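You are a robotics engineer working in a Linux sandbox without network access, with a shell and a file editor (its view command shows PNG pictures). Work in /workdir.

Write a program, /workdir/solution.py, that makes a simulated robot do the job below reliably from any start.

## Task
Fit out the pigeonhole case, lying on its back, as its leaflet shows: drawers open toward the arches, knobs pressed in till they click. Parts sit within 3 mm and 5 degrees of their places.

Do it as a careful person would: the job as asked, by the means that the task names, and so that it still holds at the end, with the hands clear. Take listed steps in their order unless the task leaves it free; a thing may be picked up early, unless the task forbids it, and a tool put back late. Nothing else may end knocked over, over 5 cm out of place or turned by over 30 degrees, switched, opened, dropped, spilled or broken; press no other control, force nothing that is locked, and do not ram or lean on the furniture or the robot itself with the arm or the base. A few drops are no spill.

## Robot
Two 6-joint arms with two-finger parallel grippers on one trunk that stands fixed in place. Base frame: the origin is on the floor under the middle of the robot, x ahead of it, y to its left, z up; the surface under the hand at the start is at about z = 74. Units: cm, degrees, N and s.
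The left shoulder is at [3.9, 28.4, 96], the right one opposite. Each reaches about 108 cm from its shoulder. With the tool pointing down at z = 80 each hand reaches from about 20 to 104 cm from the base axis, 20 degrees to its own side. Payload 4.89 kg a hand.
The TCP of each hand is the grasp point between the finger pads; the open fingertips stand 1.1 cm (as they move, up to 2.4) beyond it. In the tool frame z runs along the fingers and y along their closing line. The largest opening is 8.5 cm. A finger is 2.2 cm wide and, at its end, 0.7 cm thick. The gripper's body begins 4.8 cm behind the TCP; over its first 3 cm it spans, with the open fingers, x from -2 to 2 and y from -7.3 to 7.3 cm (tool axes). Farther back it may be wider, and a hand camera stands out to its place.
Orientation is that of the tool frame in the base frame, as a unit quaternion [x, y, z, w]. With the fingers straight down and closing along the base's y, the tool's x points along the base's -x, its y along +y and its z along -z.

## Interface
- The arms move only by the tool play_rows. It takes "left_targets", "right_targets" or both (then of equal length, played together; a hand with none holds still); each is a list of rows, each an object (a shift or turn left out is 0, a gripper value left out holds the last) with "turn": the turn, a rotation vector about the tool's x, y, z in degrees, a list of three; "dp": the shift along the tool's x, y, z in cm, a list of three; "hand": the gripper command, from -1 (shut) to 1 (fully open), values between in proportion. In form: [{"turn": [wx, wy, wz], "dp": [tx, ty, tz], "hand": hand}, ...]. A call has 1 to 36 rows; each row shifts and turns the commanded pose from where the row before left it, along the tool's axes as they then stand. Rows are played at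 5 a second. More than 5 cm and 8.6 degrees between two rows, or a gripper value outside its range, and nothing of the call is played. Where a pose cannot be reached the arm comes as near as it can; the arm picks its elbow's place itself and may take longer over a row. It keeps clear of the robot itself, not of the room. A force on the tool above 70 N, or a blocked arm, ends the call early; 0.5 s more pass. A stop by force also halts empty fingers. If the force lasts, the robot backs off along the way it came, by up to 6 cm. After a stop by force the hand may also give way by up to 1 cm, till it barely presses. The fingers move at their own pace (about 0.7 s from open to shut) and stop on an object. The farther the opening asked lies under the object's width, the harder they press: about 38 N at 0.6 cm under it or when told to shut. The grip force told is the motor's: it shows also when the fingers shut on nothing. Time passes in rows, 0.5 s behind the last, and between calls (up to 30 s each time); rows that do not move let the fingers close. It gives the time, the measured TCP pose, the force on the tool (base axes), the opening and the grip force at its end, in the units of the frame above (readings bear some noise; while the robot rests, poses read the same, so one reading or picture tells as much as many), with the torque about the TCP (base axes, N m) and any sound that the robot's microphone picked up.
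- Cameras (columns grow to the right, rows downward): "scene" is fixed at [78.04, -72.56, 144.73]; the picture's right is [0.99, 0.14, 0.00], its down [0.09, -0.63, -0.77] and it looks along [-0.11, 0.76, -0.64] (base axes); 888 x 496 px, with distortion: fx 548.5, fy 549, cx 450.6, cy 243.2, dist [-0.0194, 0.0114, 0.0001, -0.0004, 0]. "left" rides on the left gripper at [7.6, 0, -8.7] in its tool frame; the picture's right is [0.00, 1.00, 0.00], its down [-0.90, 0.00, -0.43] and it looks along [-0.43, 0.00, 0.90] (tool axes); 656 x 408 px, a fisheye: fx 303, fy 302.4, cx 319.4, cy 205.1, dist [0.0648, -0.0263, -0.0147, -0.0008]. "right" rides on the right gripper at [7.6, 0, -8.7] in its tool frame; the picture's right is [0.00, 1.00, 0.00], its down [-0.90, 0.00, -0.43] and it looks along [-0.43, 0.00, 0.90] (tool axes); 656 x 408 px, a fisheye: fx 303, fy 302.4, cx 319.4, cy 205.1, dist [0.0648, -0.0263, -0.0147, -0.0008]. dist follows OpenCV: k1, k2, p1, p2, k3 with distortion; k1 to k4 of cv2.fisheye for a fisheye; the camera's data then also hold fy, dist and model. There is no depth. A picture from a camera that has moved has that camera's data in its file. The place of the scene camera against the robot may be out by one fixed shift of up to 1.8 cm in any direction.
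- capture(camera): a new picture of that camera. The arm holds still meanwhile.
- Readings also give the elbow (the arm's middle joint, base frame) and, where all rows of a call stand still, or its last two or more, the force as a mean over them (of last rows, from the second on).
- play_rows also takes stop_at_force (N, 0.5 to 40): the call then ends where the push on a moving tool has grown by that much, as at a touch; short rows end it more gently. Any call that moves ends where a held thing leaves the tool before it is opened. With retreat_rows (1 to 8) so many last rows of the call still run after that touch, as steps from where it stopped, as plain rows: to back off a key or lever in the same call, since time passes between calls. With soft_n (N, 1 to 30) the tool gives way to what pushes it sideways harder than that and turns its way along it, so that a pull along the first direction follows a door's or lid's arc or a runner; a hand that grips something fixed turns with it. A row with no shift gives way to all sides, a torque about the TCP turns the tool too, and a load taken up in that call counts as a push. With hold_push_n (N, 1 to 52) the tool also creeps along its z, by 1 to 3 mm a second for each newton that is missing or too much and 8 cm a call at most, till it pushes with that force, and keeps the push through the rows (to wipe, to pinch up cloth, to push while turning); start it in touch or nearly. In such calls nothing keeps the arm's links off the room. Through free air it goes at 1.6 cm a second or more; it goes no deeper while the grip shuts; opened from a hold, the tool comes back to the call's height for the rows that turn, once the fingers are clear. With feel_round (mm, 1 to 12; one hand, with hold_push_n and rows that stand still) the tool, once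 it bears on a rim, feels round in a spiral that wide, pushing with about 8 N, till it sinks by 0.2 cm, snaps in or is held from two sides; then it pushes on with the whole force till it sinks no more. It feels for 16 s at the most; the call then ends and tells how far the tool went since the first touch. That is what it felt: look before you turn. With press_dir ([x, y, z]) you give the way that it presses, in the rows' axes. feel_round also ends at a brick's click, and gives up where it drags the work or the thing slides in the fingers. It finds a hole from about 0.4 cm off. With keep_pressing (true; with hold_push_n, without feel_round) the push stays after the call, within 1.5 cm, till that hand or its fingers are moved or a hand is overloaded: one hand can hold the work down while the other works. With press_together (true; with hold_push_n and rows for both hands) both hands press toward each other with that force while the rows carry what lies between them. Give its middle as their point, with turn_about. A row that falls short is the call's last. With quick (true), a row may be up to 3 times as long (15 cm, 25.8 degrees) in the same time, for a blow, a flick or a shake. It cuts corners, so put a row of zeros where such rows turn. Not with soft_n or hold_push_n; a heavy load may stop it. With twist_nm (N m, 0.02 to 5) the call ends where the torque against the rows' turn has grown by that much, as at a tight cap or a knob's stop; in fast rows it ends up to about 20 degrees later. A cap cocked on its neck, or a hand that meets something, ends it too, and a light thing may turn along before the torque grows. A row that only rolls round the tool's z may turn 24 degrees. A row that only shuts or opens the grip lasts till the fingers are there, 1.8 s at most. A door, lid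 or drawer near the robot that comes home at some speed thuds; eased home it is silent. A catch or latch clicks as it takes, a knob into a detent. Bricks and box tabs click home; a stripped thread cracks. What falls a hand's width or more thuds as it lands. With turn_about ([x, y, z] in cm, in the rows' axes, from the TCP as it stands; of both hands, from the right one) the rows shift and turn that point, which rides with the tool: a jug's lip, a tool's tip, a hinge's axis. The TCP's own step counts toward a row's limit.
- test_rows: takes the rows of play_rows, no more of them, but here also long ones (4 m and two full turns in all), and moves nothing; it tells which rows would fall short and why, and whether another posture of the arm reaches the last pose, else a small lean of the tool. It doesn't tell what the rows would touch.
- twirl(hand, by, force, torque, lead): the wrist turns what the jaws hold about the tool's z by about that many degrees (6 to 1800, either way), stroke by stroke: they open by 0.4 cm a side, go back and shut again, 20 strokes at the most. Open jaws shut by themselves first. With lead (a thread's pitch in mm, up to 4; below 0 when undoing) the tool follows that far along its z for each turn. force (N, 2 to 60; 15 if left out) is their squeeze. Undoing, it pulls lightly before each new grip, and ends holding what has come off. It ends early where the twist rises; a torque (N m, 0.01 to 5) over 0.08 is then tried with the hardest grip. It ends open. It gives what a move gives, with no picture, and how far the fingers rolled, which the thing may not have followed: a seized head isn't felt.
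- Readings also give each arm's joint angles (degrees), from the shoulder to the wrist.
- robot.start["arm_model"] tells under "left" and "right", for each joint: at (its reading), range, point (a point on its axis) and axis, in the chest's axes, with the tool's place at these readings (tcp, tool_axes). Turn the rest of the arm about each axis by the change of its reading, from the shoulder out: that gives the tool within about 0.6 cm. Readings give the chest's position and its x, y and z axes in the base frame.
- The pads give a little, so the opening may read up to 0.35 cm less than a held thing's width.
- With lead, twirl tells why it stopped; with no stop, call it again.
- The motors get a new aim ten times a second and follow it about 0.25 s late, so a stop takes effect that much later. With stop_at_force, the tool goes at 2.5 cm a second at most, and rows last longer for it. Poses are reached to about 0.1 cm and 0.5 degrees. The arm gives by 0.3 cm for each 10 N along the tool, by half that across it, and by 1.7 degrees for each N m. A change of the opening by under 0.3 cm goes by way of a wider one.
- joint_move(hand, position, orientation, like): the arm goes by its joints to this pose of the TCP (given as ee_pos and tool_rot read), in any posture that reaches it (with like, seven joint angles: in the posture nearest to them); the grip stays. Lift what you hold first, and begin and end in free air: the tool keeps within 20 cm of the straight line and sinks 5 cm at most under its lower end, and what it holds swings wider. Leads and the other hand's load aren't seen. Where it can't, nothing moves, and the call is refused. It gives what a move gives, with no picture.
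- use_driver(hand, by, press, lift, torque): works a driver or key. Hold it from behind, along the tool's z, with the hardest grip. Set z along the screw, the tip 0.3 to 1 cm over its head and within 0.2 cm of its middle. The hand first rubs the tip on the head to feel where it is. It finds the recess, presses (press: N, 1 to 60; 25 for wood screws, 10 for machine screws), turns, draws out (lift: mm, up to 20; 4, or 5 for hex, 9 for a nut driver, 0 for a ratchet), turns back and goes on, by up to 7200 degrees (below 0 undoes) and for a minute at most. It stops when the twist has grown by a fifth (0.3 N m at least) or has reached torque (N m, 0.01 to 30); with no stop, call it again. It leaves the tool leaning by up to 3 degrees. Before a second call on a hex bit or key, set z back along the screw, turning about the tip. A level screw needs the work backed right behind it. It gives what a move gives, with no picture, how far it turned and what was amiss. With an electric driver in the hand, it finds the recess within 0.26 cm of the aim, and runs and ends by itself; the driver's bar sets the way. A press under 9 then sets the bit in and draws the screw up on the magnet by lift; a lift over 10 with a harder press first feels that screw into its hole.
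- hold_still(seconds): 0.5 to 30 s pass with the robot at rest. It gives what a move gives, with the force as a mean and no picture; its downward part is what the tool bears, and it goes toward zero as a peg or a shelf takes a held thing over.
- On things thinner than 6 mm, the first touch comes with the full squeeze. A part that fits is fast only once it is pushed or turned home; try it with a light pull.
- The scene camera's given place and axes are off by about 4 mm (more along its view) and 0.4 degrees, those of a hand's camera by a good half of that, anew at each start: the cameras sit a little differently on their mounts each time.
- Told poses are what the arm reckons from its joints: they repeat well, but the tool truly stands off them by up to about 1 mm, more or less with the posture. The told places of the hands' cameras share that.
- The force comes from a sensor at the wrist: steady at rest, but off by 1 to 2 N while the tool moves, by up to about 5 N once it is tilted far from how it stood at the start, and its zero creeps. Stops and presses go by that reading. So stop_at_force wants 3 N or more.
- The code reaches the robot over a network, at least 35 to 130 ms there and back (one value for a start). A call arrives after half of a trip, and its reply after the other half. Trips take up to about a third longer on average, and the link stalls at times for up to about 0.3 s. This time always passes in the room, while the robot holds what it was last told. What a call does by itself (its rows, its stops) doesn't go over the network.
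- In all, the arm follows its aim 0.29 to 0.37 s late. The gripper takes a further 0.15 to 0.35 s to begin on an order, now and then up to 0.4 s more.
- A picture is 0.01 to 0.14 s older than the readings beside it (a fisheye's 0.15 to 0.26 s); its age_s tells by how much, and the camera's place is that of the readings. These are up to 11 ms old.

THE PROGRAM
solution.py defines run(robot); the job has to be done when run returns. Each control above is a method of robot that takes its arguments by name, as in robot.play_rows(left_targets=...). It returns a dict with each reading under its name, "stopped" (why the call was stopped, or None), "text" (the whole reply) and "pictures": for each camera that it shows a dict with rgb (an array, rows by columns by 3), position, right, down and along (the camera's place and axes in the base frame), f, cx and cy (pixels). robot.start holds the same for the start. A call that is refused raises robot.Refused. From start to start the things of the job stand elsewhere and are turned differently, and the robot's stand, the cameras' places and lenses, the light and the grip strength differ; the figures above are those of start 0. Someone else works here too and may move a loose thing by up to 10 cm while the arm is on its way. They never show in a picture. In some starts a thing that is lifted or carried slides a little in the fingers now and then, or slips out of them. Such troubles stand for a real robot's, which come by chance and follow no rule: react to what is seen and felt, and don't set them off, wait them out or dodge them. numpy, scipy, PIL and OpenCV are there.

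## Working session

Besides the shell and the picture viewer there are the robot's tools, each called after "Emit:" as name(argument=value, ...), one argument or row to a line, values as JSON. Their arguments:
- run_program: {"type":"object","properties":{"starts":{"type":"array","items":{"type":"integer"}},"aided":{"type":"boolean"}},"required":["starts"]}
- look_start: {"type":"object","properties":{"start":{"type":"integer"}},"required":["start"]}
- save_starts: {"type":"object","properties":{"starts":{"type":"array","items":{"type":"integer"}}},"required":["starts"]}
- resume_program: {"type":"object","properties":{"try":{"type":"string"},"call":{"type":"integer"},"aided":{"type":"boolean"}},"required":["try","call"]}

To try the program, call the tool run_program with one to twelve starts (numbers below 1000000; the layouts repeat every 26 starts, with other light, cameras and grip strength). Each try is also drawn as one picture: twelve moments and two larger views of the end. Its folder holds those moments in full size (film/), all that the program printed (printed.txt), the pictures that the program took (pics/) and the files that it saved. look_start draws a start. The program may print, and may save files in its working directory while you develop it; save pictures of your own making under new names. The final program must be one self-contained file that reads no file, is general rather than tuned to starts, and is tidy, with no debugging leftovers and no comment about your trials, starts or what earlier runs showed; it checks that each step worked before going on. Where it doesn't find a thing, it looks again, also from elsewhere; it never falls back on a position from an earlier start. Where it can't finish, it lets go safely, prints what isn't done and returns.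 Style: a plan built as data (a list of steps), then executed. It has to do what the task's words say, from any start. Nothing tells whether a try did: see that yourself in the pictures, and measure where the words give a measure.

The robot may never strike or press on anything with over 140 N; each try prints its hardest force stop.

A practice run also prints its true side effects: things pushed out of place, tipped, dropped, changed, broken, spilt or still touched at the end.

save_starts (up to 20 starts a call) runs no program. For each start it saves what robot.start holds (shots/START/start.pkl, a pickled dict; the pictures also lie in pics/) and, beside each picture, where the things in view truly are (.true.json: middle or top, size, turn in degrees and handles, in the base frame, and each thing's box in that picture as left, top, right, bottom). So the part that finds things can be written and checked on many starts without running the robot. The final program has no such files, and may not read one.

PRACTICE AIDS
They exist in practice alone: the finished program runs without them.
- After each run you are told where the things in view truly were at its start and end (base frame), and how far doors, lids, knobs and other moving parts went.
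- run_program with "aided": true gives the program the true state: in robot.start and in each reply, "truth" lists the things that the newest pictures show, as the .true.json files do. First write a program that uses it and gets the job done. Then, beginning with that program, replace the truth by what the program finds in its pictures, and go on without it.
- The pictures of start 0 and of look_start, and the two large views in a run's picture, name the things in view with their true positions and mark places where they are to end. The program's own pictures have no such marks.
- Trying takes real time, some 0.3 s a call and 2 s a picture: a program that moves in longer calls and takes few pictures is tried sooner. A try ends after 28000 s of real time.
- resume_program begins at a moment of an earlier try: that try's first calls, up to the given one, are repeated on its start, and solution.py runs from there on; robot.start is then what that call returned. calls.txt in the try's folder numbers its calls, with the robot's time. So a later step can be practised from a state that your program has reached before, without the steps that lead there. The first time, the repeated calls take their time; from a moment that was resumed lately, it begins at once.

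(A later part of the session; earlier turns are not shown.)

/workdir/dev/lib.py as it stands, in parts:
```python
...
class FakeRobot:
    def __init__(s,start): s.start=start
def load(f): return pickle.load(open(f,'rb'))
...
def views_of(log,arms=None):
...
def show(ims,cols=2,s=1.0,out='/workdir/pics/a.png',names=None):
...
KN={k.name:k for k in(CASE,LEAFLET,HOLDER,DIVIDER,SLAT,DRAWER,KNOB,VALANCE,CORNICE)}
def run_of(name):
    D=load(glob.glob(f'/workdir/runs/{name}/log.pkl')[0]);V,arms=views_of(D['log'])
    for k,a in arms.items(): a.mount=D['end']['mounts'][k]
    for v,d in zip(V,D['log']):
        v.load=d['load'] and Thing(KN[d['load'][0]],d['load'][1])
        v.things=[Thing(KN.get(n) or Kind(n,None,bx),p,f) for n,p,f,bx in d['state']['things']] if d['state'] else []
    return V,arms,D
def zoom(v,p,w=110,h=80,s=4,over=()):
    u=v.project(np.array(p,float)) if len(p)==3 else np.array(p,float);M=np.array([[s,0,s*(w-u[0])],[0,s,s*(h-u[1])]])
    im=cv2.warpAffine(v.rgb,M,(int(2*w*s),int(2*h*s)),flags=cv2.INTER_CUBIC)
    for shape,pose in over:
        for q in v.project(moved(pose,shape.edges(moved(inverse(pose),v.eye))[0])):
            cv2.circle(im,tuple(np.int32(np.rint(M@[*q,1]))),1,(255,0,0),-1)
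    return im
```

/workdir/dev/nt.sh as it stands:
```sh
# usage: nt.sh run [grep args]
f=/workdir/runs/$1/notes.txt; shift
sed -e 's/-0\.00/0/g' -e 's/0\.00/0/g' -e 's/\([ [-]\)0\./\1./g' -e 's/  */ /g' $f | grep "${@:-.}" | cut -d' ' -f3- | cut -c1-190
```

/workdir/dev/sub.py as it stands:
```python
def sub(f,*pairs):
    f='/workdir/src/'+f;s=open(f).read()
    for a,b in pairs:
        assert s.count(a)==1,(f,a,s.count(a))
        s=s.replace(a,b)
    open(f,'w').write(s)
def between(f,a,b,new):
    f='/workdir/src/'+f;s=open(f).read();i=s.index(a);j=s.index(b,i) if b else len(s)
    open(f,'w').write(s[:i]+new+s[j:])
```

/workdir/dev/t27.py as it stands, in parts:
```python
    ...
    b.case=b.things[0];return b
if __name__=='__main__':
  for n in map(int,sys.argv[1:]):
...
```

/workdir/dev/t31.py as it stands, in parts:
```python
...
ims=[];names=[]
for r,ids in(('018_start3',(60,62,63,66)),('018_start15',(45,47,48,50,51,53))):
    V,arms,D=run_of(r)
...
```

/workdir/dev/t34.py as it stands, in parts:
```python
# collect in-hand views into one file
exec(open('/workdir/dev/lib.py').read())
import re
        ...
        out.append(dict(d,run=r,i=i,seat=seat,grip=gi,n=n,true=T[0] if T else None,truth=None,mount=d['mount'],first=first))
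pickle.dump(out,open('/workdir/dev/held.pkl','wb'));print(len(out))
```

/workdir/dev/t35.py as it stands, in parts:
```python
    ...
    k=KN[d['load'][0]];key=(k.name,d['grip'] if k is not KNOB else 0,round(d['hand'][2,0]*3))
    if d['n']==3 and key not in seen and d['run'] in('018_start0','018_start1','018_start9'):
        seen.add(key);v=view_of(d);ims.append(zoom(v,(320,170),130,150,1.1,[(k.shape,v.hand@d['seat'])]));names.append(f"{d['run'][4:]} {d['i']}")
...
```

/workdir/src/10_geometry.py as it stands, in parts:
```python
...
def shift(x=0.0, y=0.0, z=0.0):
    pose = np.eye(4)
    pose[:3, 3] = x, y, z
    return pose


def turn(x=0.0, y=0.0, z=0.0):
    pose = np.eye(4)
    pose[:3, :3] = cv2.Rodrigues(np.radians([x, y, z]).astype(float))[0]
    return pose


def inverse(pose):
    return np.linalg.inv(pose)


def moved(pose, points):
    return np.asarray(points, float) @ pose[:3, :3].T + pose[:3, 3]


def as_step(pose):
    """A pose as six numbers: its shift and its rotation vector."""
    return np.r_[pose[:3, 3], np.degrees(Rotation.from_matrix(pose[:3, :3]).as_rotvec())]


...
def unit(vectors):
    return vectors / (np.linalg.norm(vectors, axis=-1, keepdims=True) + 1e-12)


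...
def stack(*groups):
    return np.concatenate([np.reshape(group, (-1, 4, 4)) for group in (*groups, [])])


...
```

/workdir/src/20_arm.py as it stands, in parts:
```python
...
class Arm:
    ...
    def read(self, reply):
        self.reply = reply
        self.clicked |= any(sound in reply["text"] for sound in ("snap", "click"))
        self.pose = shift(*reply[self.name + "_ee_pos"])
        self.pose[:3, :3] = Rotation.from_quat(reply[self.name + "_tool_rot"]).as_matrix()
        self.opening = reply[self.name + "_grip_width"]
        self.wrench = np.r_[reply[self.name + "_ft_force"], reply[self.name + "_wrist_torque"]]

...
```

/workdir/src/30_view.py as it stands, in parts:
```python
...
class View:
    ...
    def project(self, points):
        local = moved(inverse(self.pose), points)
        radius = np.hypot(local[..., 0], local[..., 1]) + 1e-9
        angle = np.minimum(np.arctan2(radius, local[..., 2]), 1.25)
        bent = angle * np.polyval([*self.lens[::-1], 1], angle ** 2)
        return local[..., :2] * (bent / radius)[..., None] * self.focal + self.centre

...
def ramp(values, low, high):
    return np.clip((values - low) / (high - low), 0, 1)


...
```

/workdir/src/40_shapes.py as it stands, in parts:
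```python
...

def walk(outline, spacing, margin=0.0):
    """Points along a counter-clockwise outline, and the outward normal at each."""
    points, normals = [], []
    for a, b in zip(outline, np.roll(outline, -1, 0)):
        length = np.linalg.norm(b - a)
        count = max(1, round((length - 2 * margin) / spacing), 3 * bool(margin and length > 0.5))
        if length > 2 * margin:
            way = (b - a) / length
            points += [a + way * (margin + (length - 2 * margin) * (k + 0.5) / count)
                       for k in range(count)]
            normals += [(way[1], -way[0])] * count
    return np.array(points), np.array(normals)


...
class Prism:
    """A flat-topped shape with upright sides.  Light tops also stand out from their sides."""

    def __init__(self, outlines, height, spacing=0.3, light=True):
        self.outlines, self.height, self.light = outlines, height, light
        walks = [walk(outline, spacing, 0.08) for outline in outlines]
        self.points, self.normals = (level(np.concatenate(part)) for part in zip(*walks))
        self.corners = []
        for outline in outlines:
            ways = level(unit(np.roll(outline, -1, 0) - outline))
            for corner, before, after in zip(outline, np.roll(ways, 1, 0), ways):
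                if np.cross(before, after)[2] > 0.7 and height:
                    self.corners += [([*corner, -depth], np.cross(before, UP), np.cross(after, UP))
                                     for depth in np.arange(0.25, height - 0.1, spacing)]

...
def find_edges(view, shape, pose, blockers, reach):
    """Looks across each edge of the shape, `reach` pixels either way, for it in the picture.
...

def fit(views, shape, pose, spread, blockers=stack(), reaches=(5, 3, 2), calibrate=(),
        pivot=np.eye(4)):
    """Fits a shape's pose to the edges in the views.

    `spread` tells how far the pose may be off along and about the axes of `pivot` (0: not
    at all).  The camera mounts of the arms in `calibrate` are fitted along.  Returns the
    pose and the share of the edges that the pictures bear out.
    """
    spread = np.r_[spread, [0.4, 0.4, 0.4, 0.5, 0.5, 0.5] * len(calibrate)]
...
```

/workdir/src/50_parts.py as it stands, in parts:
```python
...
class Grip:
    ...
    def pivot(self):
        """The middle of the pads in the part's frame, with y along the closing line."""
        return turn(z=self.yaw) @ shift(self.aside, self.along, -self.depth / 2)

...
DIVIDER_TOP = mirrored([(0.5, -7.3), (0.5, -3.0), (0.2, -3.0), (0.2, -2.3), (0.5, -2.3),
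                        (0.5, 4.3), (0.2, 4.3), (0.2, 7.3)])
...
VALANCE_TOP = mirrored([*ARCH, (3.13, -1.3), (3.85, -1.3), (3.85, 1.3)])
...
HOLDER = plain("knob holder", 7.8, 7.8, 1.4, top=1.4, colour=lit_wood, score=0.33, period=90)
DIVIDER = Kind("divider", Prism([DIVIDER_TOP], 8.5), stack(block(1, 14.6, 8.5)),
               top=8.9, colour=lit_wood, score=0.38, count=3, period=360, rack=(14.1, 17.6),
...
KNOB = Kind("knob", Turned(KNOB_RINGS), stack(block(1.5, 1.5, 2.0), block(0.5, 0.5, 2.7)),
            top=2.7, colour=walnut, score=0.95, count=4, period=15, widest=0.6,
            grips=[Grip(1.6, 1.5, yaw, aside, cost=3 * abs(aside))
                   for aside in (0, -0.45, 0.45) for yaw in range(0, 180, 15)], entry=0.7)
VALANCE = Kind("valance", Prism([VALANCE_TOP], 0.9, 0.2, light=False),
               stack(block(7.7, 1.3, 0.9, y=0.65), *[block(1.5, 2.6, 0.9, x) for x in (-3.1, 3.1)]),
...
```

View /workdir/pics/a.png

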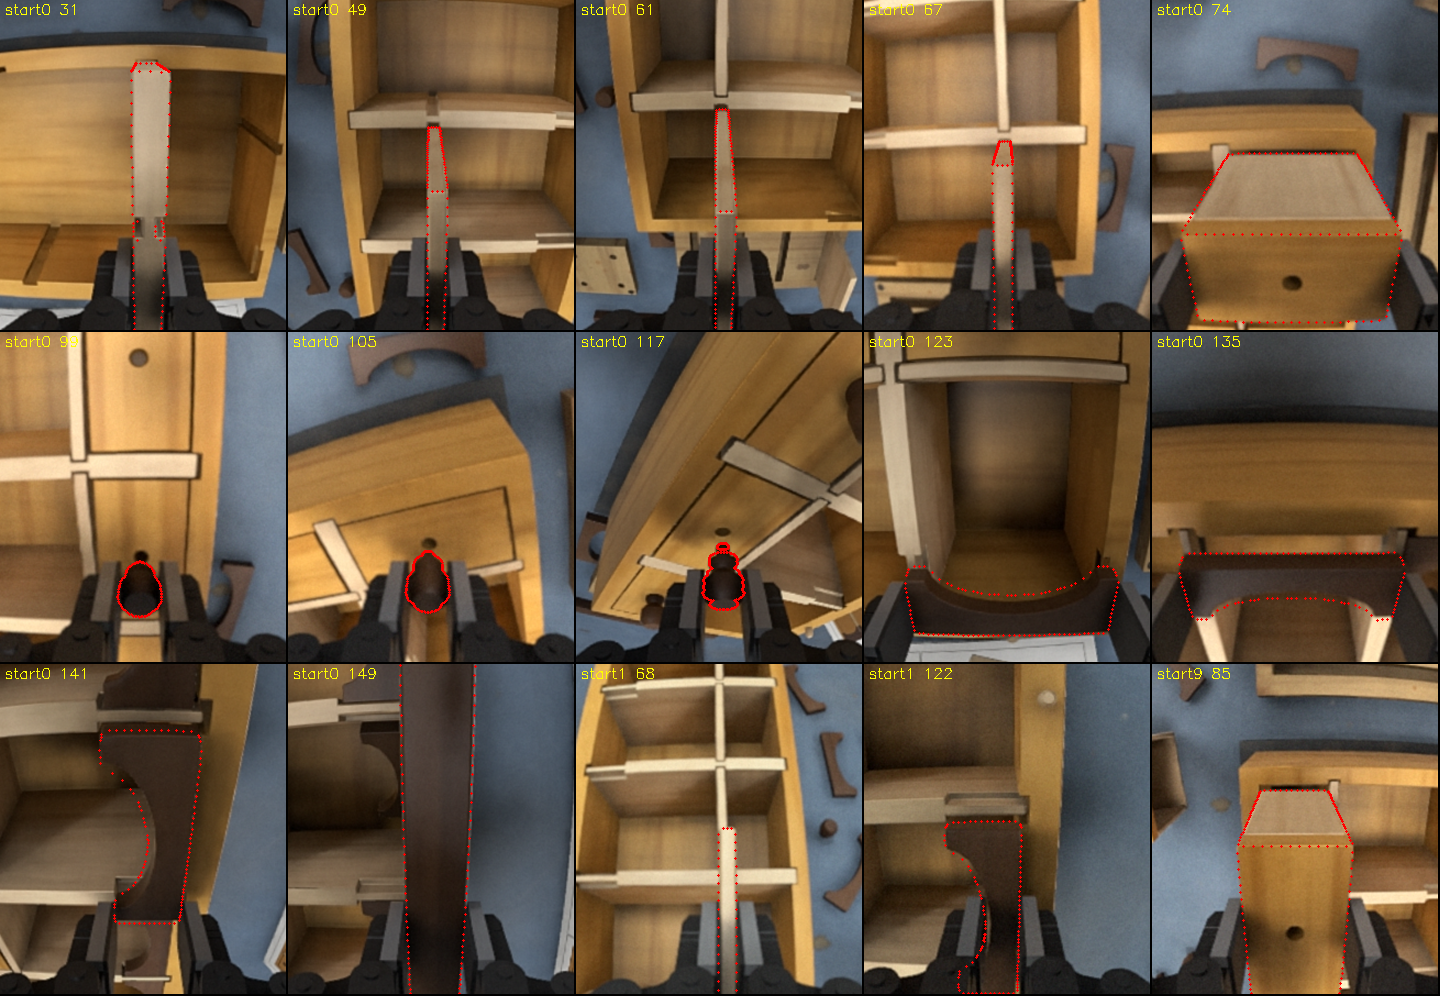

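```bash
cd /workdir; export OMP_NUM_THREADS=1; cat > dev/t36.py <<'E'
exec(open('/workdir/dev/lib.py').read())
H=load('/workdir/dev/held.pkl')
def view_of(d):
    V,arms=views_of([d]);v=V[0]
    v.others=stack(*[p@(KN[n].boxes if n in KN else bx) for n,p,f,bx in d['state']['things']]);return v
def agreement(view,shape,pose,blockers):
    points,seen,across,contrast=find_edges(view,shape,pose,blockers,2.5)
    if len(points)<8: return 0.
    miss=np.sum((view.project(moved(pose,points))-seen)*across,1)
    good=ramp(contrast,2,8)/(1+(miss/1.0)**4)
    w=across**2
    return float(np.mean(good@w/(w.sum(0)+1)))
if __name__=='__main__':
  for d in H:
    k=KN[d['load'][0]]
    if (d['run'],d['i']) not in [('018_start15',i) for i in(41,45,46,47,48,51)]+[('018_start3',i) for i in(56,60,61,62,63,64,66,67,69,75)]+[('018_start0',i) for i in (31,49,61,67,74,99,105,117,123,135,141,149)]+[('018_start1',68),('018_start9',85)]: continue
    v=view_of(d);g=k.grips[d['grip']];P=v.hand@d['seat'];row=[]
    for s in(-.6,-.3,0,.3,.6,.9,1.2):
        Q=shift(z=-s)@P
        pose,sup=fit([v],k.shape,Q,(0.06,0.03,0.1,1*(k is KNOB),1,0),v.others,(6,4,3,2),pivot=g.pivot)
        st=as_step(inverse(P@g.pivot)@pose@g.pivot)
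        row.append('%.2f(%.2f %.2f %.1f)'%(agreement(v,k.shape,pose,v.others),st[0],st[2],st[4]))
    print(d['run'][9:],d['i'],k.name[:3],' '.join(row).replace('0.','.'))
E
python dev/t36.py
```

```text
15 41 div .60(.03 .57 .1) .66(.03 .24 .1) .77(.03 -.10 .1) .84(.03 -.34 .1) .85(.03 -.59 .1) .80(.03 -.82 .1) .67(.03 -1.14 .0)
15 45 div .56(.00 .56 .4) .67(-.00 .21 .4) .83(-.01 -.12 .3) .85(-.01 -.30 .4) .83(-.01 -.56 .4) .72(-.01 -.84 .4) .61(-.01 -1.15 .3)
15 46 div .54(-.00 .59 .5) .56(-.01 .28 .4) .60(-.02 -.04 .3) .68(-.03 -.35 .2) .80(-.04 -.71 .1) .84(-.03 -.87 .2) .81(-.04 -1.17 .1)
15 47 div .53(-.03 .57 .1) .62(-.03 .25 .2) .60(-.04 -.04 .1) .68(-.04 -.36 .0) .79(-.05 -.72 -.1) .81(-.04 -.85 .0) .78(-.04 -1.16 -.0)
15 48 div .50(-.04 .58 .2) .61(-.05 .26 .2) .61(-.05 -.04 .1) .70(-.05 -.36 .1) .78(-.06 -.70 -.0) .78(-.05 -.88 .1) .76(-.06 -1.16 .1)
15 51 div .57(.01 .57 2.2) .61(.01 .25 2.3) .65(.01 -.05 2.4) .68(.00 -.34 2.5) .73(-.02 -.66 2.5) .70(-.03 -.91 2.5) .71(-.04 -1.13 2.6)
3 56 sla .68(-.03 .58 .6) .84(-.07 .23 -.4) .89(.00 .00 -.1) .82(.02 -.24 1.3) .63(-.02 -.60 .4) .45(-.01 -.89 .3) .44(-.01 -1.19 .3)
3 60 sla .43(.01 .59 .2) .72(-.04 .22 -.4) .80(.01 .03 .0) .72(.06 -.23 1.0) .44(.00 -.60 .2) .44(.00 -.89 .3) .42(.00 -1.19 .3)
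3 61 sla .70(-.02 .58 .6) .85(-.05 .23 -.3) .88(.01 .02 -.0) .66(.01 -.26 -.5) .49(-.00 -.59 -.3) .48(-.01 -.90 -.0) .48(-.00 -1.20 -.2)
3 62 sla .69(-.03 .59 .6) .85(-.07 .23 -.2) .73(-.02 .01 .5) .81(.02 -.23 1.6) .63(-.03 -.60 .5) .45(-.02 -.89 .3) .44(-.02 -1.19 .2)
3 63 sla .49(-.03 .59 .7) .51(-.04 .28 .8) .71(-.05 -.02 1.1) .83(-.10 -.37 .0) .89(-.05 -.57 .2) .73(-.01 -.83 1.2) .46(-.06 -1.19 .4)
3 64 sla .50(-.03 .59 .7) .66(-.05 .27 1.1) .67(-.04 -.01 .7) .83(-.08 -.36 -.1) .87(-.03 -.56 .5) .70(.01 -.81 1.3) .47(-.05 -1.19 .4)
3 66 sla .52(-.04 .59 .6) .58(-.04 .28 .5) .49(-.04 -.01 .6) .82(-.09 -.39 .7) .84(-.02 -.56 .4) .72(.04 -.82 1.2) .44(-.01 -1.19 .4)
3 67 sla .69(-.01 .59 .2) .68(-.01 .29 -.3) .74(-.01 .01 -.7) .51(-.04 -.33 -.4) .65(-.06 -.62 -.8) .73(-.02 -.87 .1) .43(-.02 -1.17 .1)
3 69 sla .62(.04 .62 -1.2) .44(.02 .30 -.7) .42(.01 -.01 -.4) .48(.01 -.29 -.4) .43(-.00 -.61 -.5) .70(-.03 -.94 -.9) .69(.02 -1.18 -.0)
0 31 div .71(.02 .58 .3) .75(.01 .27 .3) .80(.01 -.08 .2) .91(.01 -.35 .3) .86(.01 -.58 .2) .84(.00 -.84 .1) .74(.00 -1.16 .2)
0 49 sla .70(-.03 .57 .7) .87(-.08 .22 -.4) .86(-.01 .01 -.2) .81(.00 -.25 1.6) .64(-.04 -.61 .7) .47(-.02 -.89 .1) .46(-.02 -1.20 .1)
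0 61 sla .67(-.04 .58 .7) .86(-.05 .24 -.4) .89(.01 .02 -.4) .82(.01 -.22 2.0) .63(-.03 -.61 .4) .46(-.02 -.90 .0) .45(-.02 -1.20 .0)
0 67 sla .67(.04 .57 -.2) .72(.05 .26 -.6) .86(.03 -.01 -1.1) .85(.00 -.28 -1.2) .69(.02 -.58 -1.0) .51(.03 -.89 -.5) .50(.03 -1.19 -.5)
0 74 dra .56(.00 .31 .4) .57(.06 .26 .7) .76(.09 -.08 .2) .77(.11 -.11 .3) .56(-.03 -.74 -2.3) .57(.04 -.99 -.2) .58(.05 -1.27 -.4)
0 99 kno .57(.14 .42 -1.1) .53(.07 .28 -1.1) .75(-.02 -.03 .8) .74(-.10 -.15 .5) .17(.08 -.73 -.8) .17(.00 -.91 .0) .17(-.07 -1.10 .3)
0 105 kno .71(-.12 .24 .6) .93(-.04 .08 -.5) .94(.03 .02 -.2) .94(.09 -.04 .2) .45(-.07 -.77 .1) .39(-.02 -.95 -.2) .38(.05 -1.04 -.1)
0 117 kno .34(.03 .83 -.2) .54(-.03 .11 .3) .57(.01 .01 .0) .40(-.01 -.36 -.3) .34(-.03 -.70 -.4) .34(.01 -.81 -.1) .27(.00 -1.17 -.1)
0 123 val .34(-.07 .48 -.1) .38(.02 .35 -.3) .38(.04 .11 -.1) .33(.09 -.13 -.2) .07(-.00 -.60 -.0) .20(-.00 -.90 -.0) .23(-.04 -1.30 .2)
0 135 val .21(-.07 .75 -.2) .46(.08 .12 .2) .45(-.01 .00 -.1) .44(-.08 -.09 -.3) .39(-.05 -.39 -.1) .07(.00 -.90 .0) .22(.10 -1.46 .1)
0 141 val .30(-.05 .50 -.8) .36(.03 .25 -.2) .52(.08 -.16 2.5) .34(-.00 -.15 -.1) .37(-.05 -.56 .1) .13(.01 -.81 .9) .02(-.00 -1.16 .1)
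0 149 cor .38(-.00 .38 -1.6) .44(-.00 .19 -.6) .45(.00 -.05 -.3) .44(.00 -.22 .4) .42(.01 -.42 .7) .44(.01 -.71 .6) .35(.01 -.94 1.6)
1 68 sla .27(.00 .60 .0) .28(-.02 .27 .1) .59(.00 .01 .0) .33(.02 -.28 .1) .28(-.00 -.60 .1) .28(-.00 -.90 .1) .29(.00 -1.21 .1)
9 85 dra .68(-.08 .12 -.3) .83(-.05 .02 -.2) .84(-.04 -.01 -.2) .77(-.01 -.11 -.1) .65(.05 -.32 .1) .64(-.07 -.98 -1.9) .54(-.03 -1.28 .1)
```

```bash
cd /workdir; export OMP_NUM_THREADS=1; cat > dev/t37.py <<'E'
__name__='x';exec(open('/workdir/dev/t36.py').read())
R={}
for d in H:
    k=KN[d['load'][0]]
    if d['n']>3 or (d['run'],d['first']) in[('018_start15',45)] or (d['run']=='018_start3' and d['i']>62) or k is KNOB: continue
    v=view_of(d);g=k.grips[d['grip']];P=v.hand@d['seat']
    pose,sup=fit([v],k.shape,P,(0.0,0.05,0.0,0,0,0.2),v.others,(4,3,2),pivot=g.pivot)
    points,seen,across,con=find_edges(v,k.shape,pose,v.others,3)
    W=moved(pose,points);miss=np.sum((seen-v.project(W))*across,1);dist=np.linalg.norm(W-v.eye,axis=1)
    loc=moved(inverse(g.pivot),points)
    for name,m in(('top side',(points[:,2]==0)&(abs(across[:,0])>.8)),('top end',(points[:,2]==0)&(abs(across[:,0])<.5)),('foot',points[:,2]<-k.height+.01),('upright',(points[:,2]<0)&(points[:,2]>-k.height+.01))):
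        m=m&(con>5)
        if m.sum()>1:
            e=np.median(miss[m]) if name!='top side' else np.mean([np.median(miss[m&(across[:,0]*s>0)]) for s in(1,-1) if (m&(across[:,0]*s>0)).any()])
            R.setdefault((k.name,g.width,name),[]).append((e,e*np.median(dist[m])/303))
for key,a in sorted(R.items()):
    a=np.array(a);print(key,len(a),'px %.2f +- %.2f   cm %.3f'%(np.median(a[:,0]),1.48*np.median(abs(a[:,0]-np.median(a[:,0]))),np.median(a[:,1])))
ims=[]
for d in H:
    if (d['run'],d['i']) in[('018_start0',31),('018_start15',41),('018_start3',62)]:
        v=view_of(d);k=KN[d['load'][0]];ims.append(zoom(v,(320,160),40,105,4,[(k.shape,v.hand@d['seat'])]))
show(ims,3)
E
python dev/t37.py
```

```text
('cornice', 2.15, 'top side') 10 px 0.15 +- 0.22   cm 0.005
('divider', 1.0, 'foot') 32 px 0.66 +- 0.53   cm 0.037
('divider', 1.0, 'top end') 50 px -1.00 +- 1.39   cm -0.029
('divider', 1.0, 'top side') 51 px -0.77 +- 0.19   cm -0.023
('divider', 1.0, 'upright') 51 px -0.02 +- 0.51   cm -0.001
('drawer', 3.8, 'foot') 3 px 0.40 +- 0.05   cm 0.025
('drawer', 3.8, 'top end') 3 px 0.44 +- 0.05   cm 0.019
('drawer', 3.8, 'top side') 3 px -0.16 +- 0.18   cm -0.006
('drawer', 3.8, 'upright') 3 px -0.23 +- 0.22   cm -0.011
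('drawer', 7.0, 'foot') 45 px 0.01 +- 0.35   cm 0.001
('drawer', 7.0, 'top end') 45 px -0.22 +- 0.78   cm -0.009
('drawer', 7.0, 'upright') 45 px -0.47 +- 0.26   cm -0.023
('slat', 0.6, 'foot') 36 px -0.30 +- 0.50   cm -0.017
('slat', 0.6, 'top end') 54 px 0.25 +- 0.45   cm 0.008
('slat', 0.6, 'top side') 51 px 0.03 +- 0.49   cm 0.001
('slat', 0.6, 'upright') 55 px 0.07 +- 0.13   cm 0.003
('valance', 1.3, 'foot') 12 px -0.43 +- 0.41   cm -0.017
('valance', 1.3, 'top end') 12 px -0.40 +- 0.22   cm -0.020
('valance', 1.3, 'top side') 12 px -0.79 +- 0.15   cm -0.030
('valance', 1.3, 'upright') 12 px -1.02 +- 0.35   cm -0.040
('valance', 2.6, 'foot') 2 px -1.94 +- 0.64   cm -0.084
('valance', 2.6, 'top end') 3 px -2.67 +- 0.00   cm -0.121
('valance', 2.6, 'top side') 3 px -1.04 +- 0.13   cm -0.035
('valance', 2.6, 'upright') 3 px 0.54 +- 0.16   cm 0.016
('valance', 7.7, 'foot') 34 px -1.18 +- 1.44   cm -0.051
('valance', 7.7, 'top end') 34 px -0.09 +- 0.36   cm -0.004
('valance', 7.7, 'top side') 7 px -1.59 +- 0.31   cm -0.070
('valance', 7.7, 'upright') 15 px -1.16 +- 1.16   cm -0.047
```

View /workdir/pics/a.png

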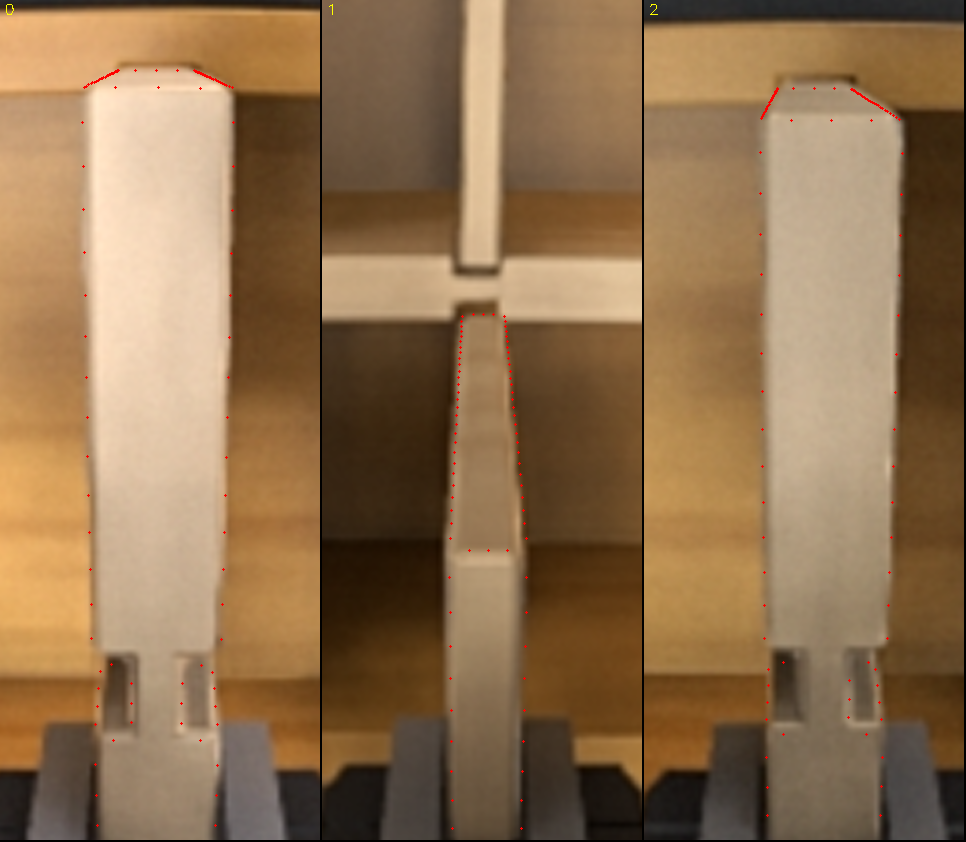

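```bash
cd /workdir; sh dev/nt.sh 018_start3 -E "^[0-9]+s c[0-9]+ v(8[5-9]|90) " | cut -c1-120 | head -48; cat > dev/t31.py <<'E'
exec(open('/workdir/dev/lib.py').read())
ims=[];names=[]
for r,ids in(('018_start3',(87,88,90,91)),):
    V,arms,D=run_of(r)
    for i in ids:
        v=V[i];ims.append(zoom(v,(320,170),80,130,2.2,[(v.load.kind.shape,v.hand@v.load.pose)] if v.load else []));names.append(f'{r[4:]} {i}')
        print([ (t['centre'],t['tilt'],t['yaw']) for t in D['log'][i]['truth'] if 'slat' in t['name']])
show(ims,4,names=names)
E
OMP_NUM_THREADS=1 python dev/t31.py
```

```text
v85 move slat 12.30 right [82.81 -13.40 82.90] G(0.6,0.0,0.0,0.0) 0 0 .30
v86 pick .87 .87 [-.73 .05 0 0 0 .22]
v87 pick .71 .58 [.07 -.01 0 0 0 -.20]
v88 held .55 [.05 .01 .01 0 -.32 0]
v88 shut .61 [.06 0 -.04 0 .02 0] .55
v89 held .38 [.05 0 .01 0 -.49 0]
v89 case .97 [-.05 .04 0 0 0 -.03]
v89 divider .96 8.23 -.26
v90 held .42 [.05 0 .01 0 -.40 0]
v90 case .87 [-.01 -.05 0 0 0 .07]
v90 divider .95 8.25 -.25
v90 feel [-.03 0 8.79 .05 .03 .22] [0 0 0] [0 0 0]
v90 feel [0 -.02 8.68 .05 .03 .22] [.60 .20 -.20] [-.02 .08 .01]
v90 feel [-.02 -.04 8.58 .04 .03 -.30] [.70 .30 0] [-.04 .12 .03]
v90 feel [.05 .08 8.44 .04 .03 -.30] [1.20 -.70 .10] [.09 .19 0]
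v90 feel [.05 .08 8.45 .04 .03 -.30] [1.30 -.40 -.30] [.05 .21 .01]
v90 feel [.05 .08 8.45 .04 .03 -.30] [1.30 -.10 -.30] [.01 .21 .02]
v90 shake
v90 feel [.06 .10 8.38 .05 .03 .11] [1.00 .60 -.50] [-.09 .16 .03]
v90 feel [.06 .10 8.38 .05 .03 .11] [1.10 .20 -.80] [-.03 .16 .04]
v90 feel [.08 .09 8.29 .05 .03 .11] [1.20 -.20 -.40] [.04 .17 .05]
v90 feel [.08 .09 8.30 .05 .03 .11] [1.00 .20 -.40] [-.02 .14 .04]
v90 feel [.08 .08 8.17 .05 .03 .11] [1.30 -.10 -.50] [.01 .17 .03]
v90 feel [.07 .09 8.17 .05 .03 .11] [1.00 -.10 -.50] [.01 .13 .04]
v90 feel [.10 .12 8.08 .05 .03 .11] [.60 .20 -.50] [-.03 .08 .02]
v90 feel [.12 .13 7.97 .05 .03 .11] [1.00 -.10 -.10] [0 .14 .03]
v90 > play_rows ['stop_at_force'] stopped in row 6 (right hand): F
v90 feel [.10 .17 7.18 .10 -.07 .11] [.60 .20 .90] [-.04 .05 .02]
v90 > play_rows ['stop_at_force'] stopped in row 4 (right hand): F
v90 feel [.07 .18 7.16 .05 -.23 .11] [.40 1.10 .40] [-.09 .08 .03]
v90 > play_rows ['stop_at_force'] stopped in row 4 (right hand): F
v90 feel [.09 .17 7.16 -.05 -.28 .12] [.90 .50 .90] [.04 .14 .06]
v90 > play_rows ['stop_at_force'] stopped in row 4 (right hand): F
v90 feel [.06 .13 7.15 -.16 -.08 .22] [.40 1.30 1.50] [.04 .05 .04]
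v90 > play_rows ['stop_at_force'] stopped in row 4 (right hand): F
v90 feel [.11 .05 7.06 -.31 -.28 .01] [.70 .50 1.30] [-.18 .09 0]
v90 > play_rows ['stop_at_force'] stopped in row 4 (right hand): F
v90 feel [.09 .06 7.03 -.31 -.54 -.04] [-.20 1.20 1.10] [-.10 .03 .03]
v90 > play_rows ['stop_at_force'] stopped in row 3 (right hand): F
v90 feel [.09 .09 7.04 -.10 -.43 -.30] [.20 .60 1.70] [-.09 .13 .01]
v90 > play_rows ['stop_at_force'] stopped in row 4 (right hand): F
v90 feel [.07 .09 7.01 .05 -.48 -.14] [.20 .40 .90] [0 .15 .03]
v90 > play_rows ['stop_at_force'] stopped in row 4 (right hand): F
v90 feel [.10 .05 7.01 -.46 -.49 -.14] [.40 .70 .50] [-.02 .10 .02]
v90 > play_rows ['stop_at_force'] stopped in row 3 (right hand): F
v90 feel [.07 .08 7.02 -.11 -.18 -.14] [.10 .20 1.30] [-.11 .08 .01]
v90 > play_rows ['stop_at_force'] stopped in row 3 (right hand): F
v90 feel [.05 .08 7.01 -.11 -.18 -.14] [.30 0 1.50] [-.12 .14 0]
[([67.7, 4.7, 79.0], 0, -56.0), ([82.8, -13.3, 79.4], 13, -45.0), ([63.0, 11.4, 79.0], 0, -55.0), ([89.0, -7.1, 78.6], 0, -45.0)]
[([67.7, 4.7, 79.0], 0, -56.0), ([82.8, -13.3, 79.4], 13, -45.0), ([63.0, 11.4, 79.0], 0, -55.0), ([89.0, -7.1, 78.6], 0, -45.0)]
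[([67.7, 4.7, 79.0], 0, -56.0), ([72.8, -2.5, 89.0], 13, -55.0), ([63.0, 11.4, 79.0], 0, -55.0), ([89.0, -7.1, 78.6], 0, -45.0)]
[([67.7, 4.7, 79.0], 0, -56.0), ([72.9, -2.6, 89.0], 17, -55.0), ([63.0, 11.4, 79.0], 0, -55.0), ([89.0, -7.1, 78.6], 0, -45.0)]
```

View /workdir/pics/a.png

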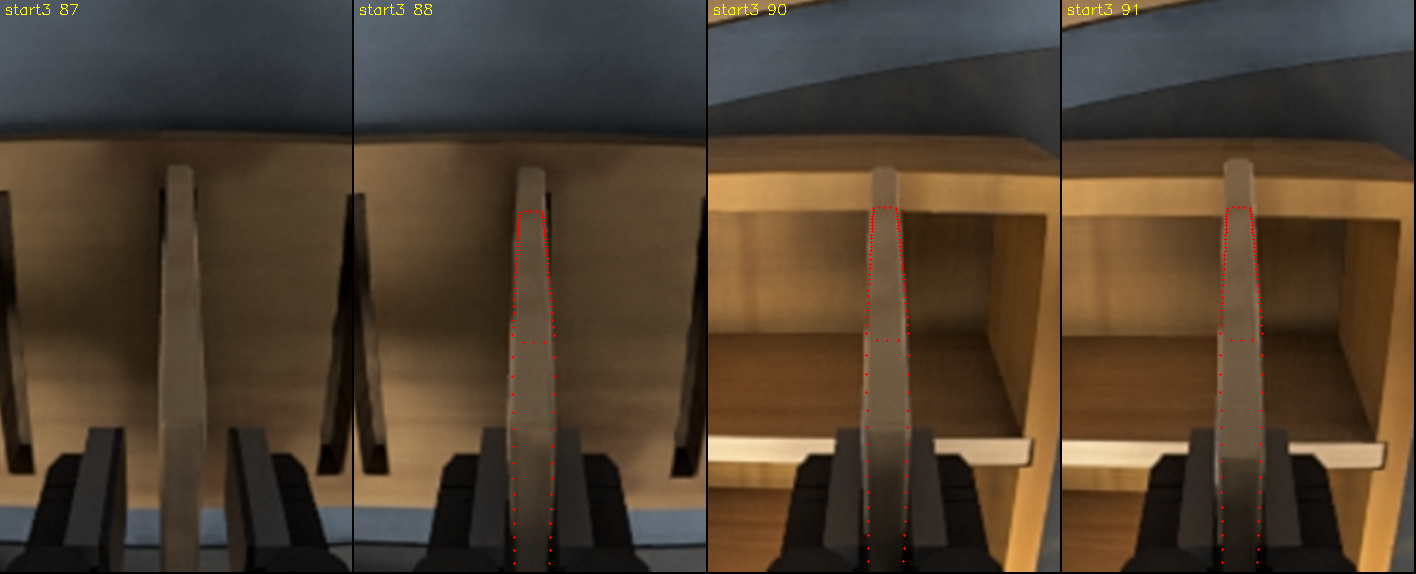

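```bash
cd /workdir; export OMP_NUM_THREADS=1; cat > dev/e1.py <<'E'
exec(open('/workdir/dev/sub.py').read())
sub('40_shapes.py',
('''    def __init__(self, outlines, height, spacing=0.3, light=True):
        self.outlines, self.height, self.light = outlines, height, light
''','''    def __init__(self, outlines, height, spacing=0.3, light=True, bevel=0.0):
        outlines = [inset(outline, bevel) for outline in outlines]
        self.outlines, self.height, self.light = outlines, height, light
'''),
('''def walk(outline''','''def inset(outline, margin):
    """A counter-clockwise outline, drawn in by a margin all round."""
    after = unit(np.roll(outline, -1, 0) - outline)[:, ::-1] * (-1, 1)
    before = np.roll(after, 1, 0)
    return outline + margin * (before + after) / (1 + np.sum(before * after, 1, keepdims=True))


def walk(outline'''),
('''def fit(views, shape''','''def agreement(view, shape, pose, blockers):
    """The share of a shape's edges that the picture shows, lengthwise and crosswise alike."""
    points, seen, across, contrast = find_edges(view, shape, pose, blockers, 2.5)
    miss = np.sum((view.project(moved(pose, points)) - seen) * across, 1)
    shares = ramp(contrast, 2, 8) / (1 + miss ** 4) @ across ** 2 / (np.sum(across ** 2, 0) + 1)
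    return shares.mean()


def fit(views, shape'''))
sub('50_parts.py',
('Prism([DIVIDER_TOP], 8.5)','Prism([DIVIDER_TOP], 8.5, bevel=0.023)'),
('Prism([VALANCE_TOP], 0.9, 0.2, light=False)','Prism([VALANCE_TOP], 0.9, 0.2, light=False, bevel=0.035)'))
E
python dev/e1.py
cat > dev/t36.py <<'E'
exec(open('/workdir/dev/lib.py').read())
H=load('/workdir/dev/held.pkl')
def view_of(d):
    V,arms=views_of([d]);v=V[0]
    v.others=stack(*[p@(KN[n].boxes if n in KN else bx) for n,p,f,bx in d['state']['things']]);return v
def track(v,k,g,last,slides,pitches,cost=(.12,.01)):
    res=[]
    for s,p in itertools.product(slides,pitches):
        Q=shift(z=-s)@last@g.pivot@turn(y=p)@inverse(g.pivot)
        pose,sup=fit([v],k.shape,Q,(0.02,0.03,0.06,1*(k is KNOB),1,0),v.others,(4,3,2),pivot=g.pivot)
        res.append((agreement(v,k.shape,pose,v.others)-cost[0]*(s!=0)-cost[1]*abs(p),s,p,pose))
    return res
if __name__=='__main__':
  R={};t0=time.time();n=0
  for d in H:
    k=KN[d['load'][0]];g=k.grips[d['grip']]
    if d['n']>3 or (d['run']=='018_start3' and d['i']>62) or (d['run'],d['first'])==('018_start15',45): continue
    v=view_of(d)
    if d['n']==1:
        seat=inverse(v.hand)@fit([v],k.shape,v.hand@d['seat'],(0.07,0.03,0,1*(k is KNOB),0,0),v.others,(5,3,2),pivot=g.pivot)[0];continue
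    P=v.hand@seat
    res=track(v,k,g,P,(0,-.25,.25,-.5,.5,-.75,.75),(0,),(0,0));n+=7
    z=[as_step(inverse(P)@r[3])[2] for r in res]
    far=[r[0] for r,zz in zip(res,z) if abs(zz)>.35];near=[r[0] for r,zz in zip(res,z) if abs(zz)<.3]
    R.setdefault((k.name,g.width),[]).append((res[0][0],max(near),max(far),res[3][0],z[0],as_step(inverse(P@g.pivot)@res[0][3]@g.pivot)[4]))
  print((time.time()-t0)/n)
  for key,a in R.items():
    a=np.array(a);print(key,len(a),'true',np.percentile(a[:,0],[0,50]),'far-true',np.percentile(a[:,2]-a[:,0],[50,90,100]),'gain if slid .5',np.percentile(a[:,1]-a[:,3],[0,10,50]),'z',a[:,4].std().round(2),'pitch',a[:,5].mean().round(2),a[:,5].std().round(2))
E
python dev/t36.py
```

```text
0.018911738505308657
('divider', 1.0) 34 true [0.55 0.86] far-true [-0.1   0.    0.09] gain if slid .5 [-0.03  0.04  0.15] z 0.02 pitch 0.13 0.12
('slat', 0.6) 38 true [0.55 0.86] far-true [-0.18 -0.06  0.19] gain if slid .5 [-0.01  0.08  0.19] z 0.01 pitch -0.17 0.21
('drawer', 7.0) 30 true [0.62 0.69] far-true [-0.1  -0.06  0.02] gain if slid .5 [0.07 0.12 0.28] z 0.03 pitch -0.06 0.15
('knob', 1.6) 32 true [0.58 0.83] far-true [-0.57 -0.29 -0.19] gain if slid .5 [0.27 0.38 0.64] z 0.01 pitch 0.05 0.28
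('valance', 7.7) 22 true [0.27 0.4 ] far-true [-0.1   0.02  0.09] gain if slid .5 [0.07 0.14 0.22] z 0.02 pitch 0.11 0.22
('valance', 2.6) 2 true [0.38 0.46] far-true [-0.21 -0.19 -0.19] gain if slid .5 [0.35 0.35 0.36] z 0.01 pitch -0.03 0.11
('cornice', 2.15) 6 true [0.41 0.46] far-true [0.05 0.1  0.1 ] gain if slid .5 [0.01 0.05 0.09] z 0.03 pitch -0.07 0.61
('valance', 1.3) 8 true [0.64 0.7 ] far-true [-0.36 -0.27 -0.22] gain if slid .5 [0.33 0.35 0.42] z 0.01 pitch -0.21 0.15
('drawer', 3.8) 2 true [0.72 0.75] far-true [-0.24 -0.22 -0.22] gain if slid .5 [0.29 0.29 0.3 ] z 0.0 pitch 0.04 0.0
```

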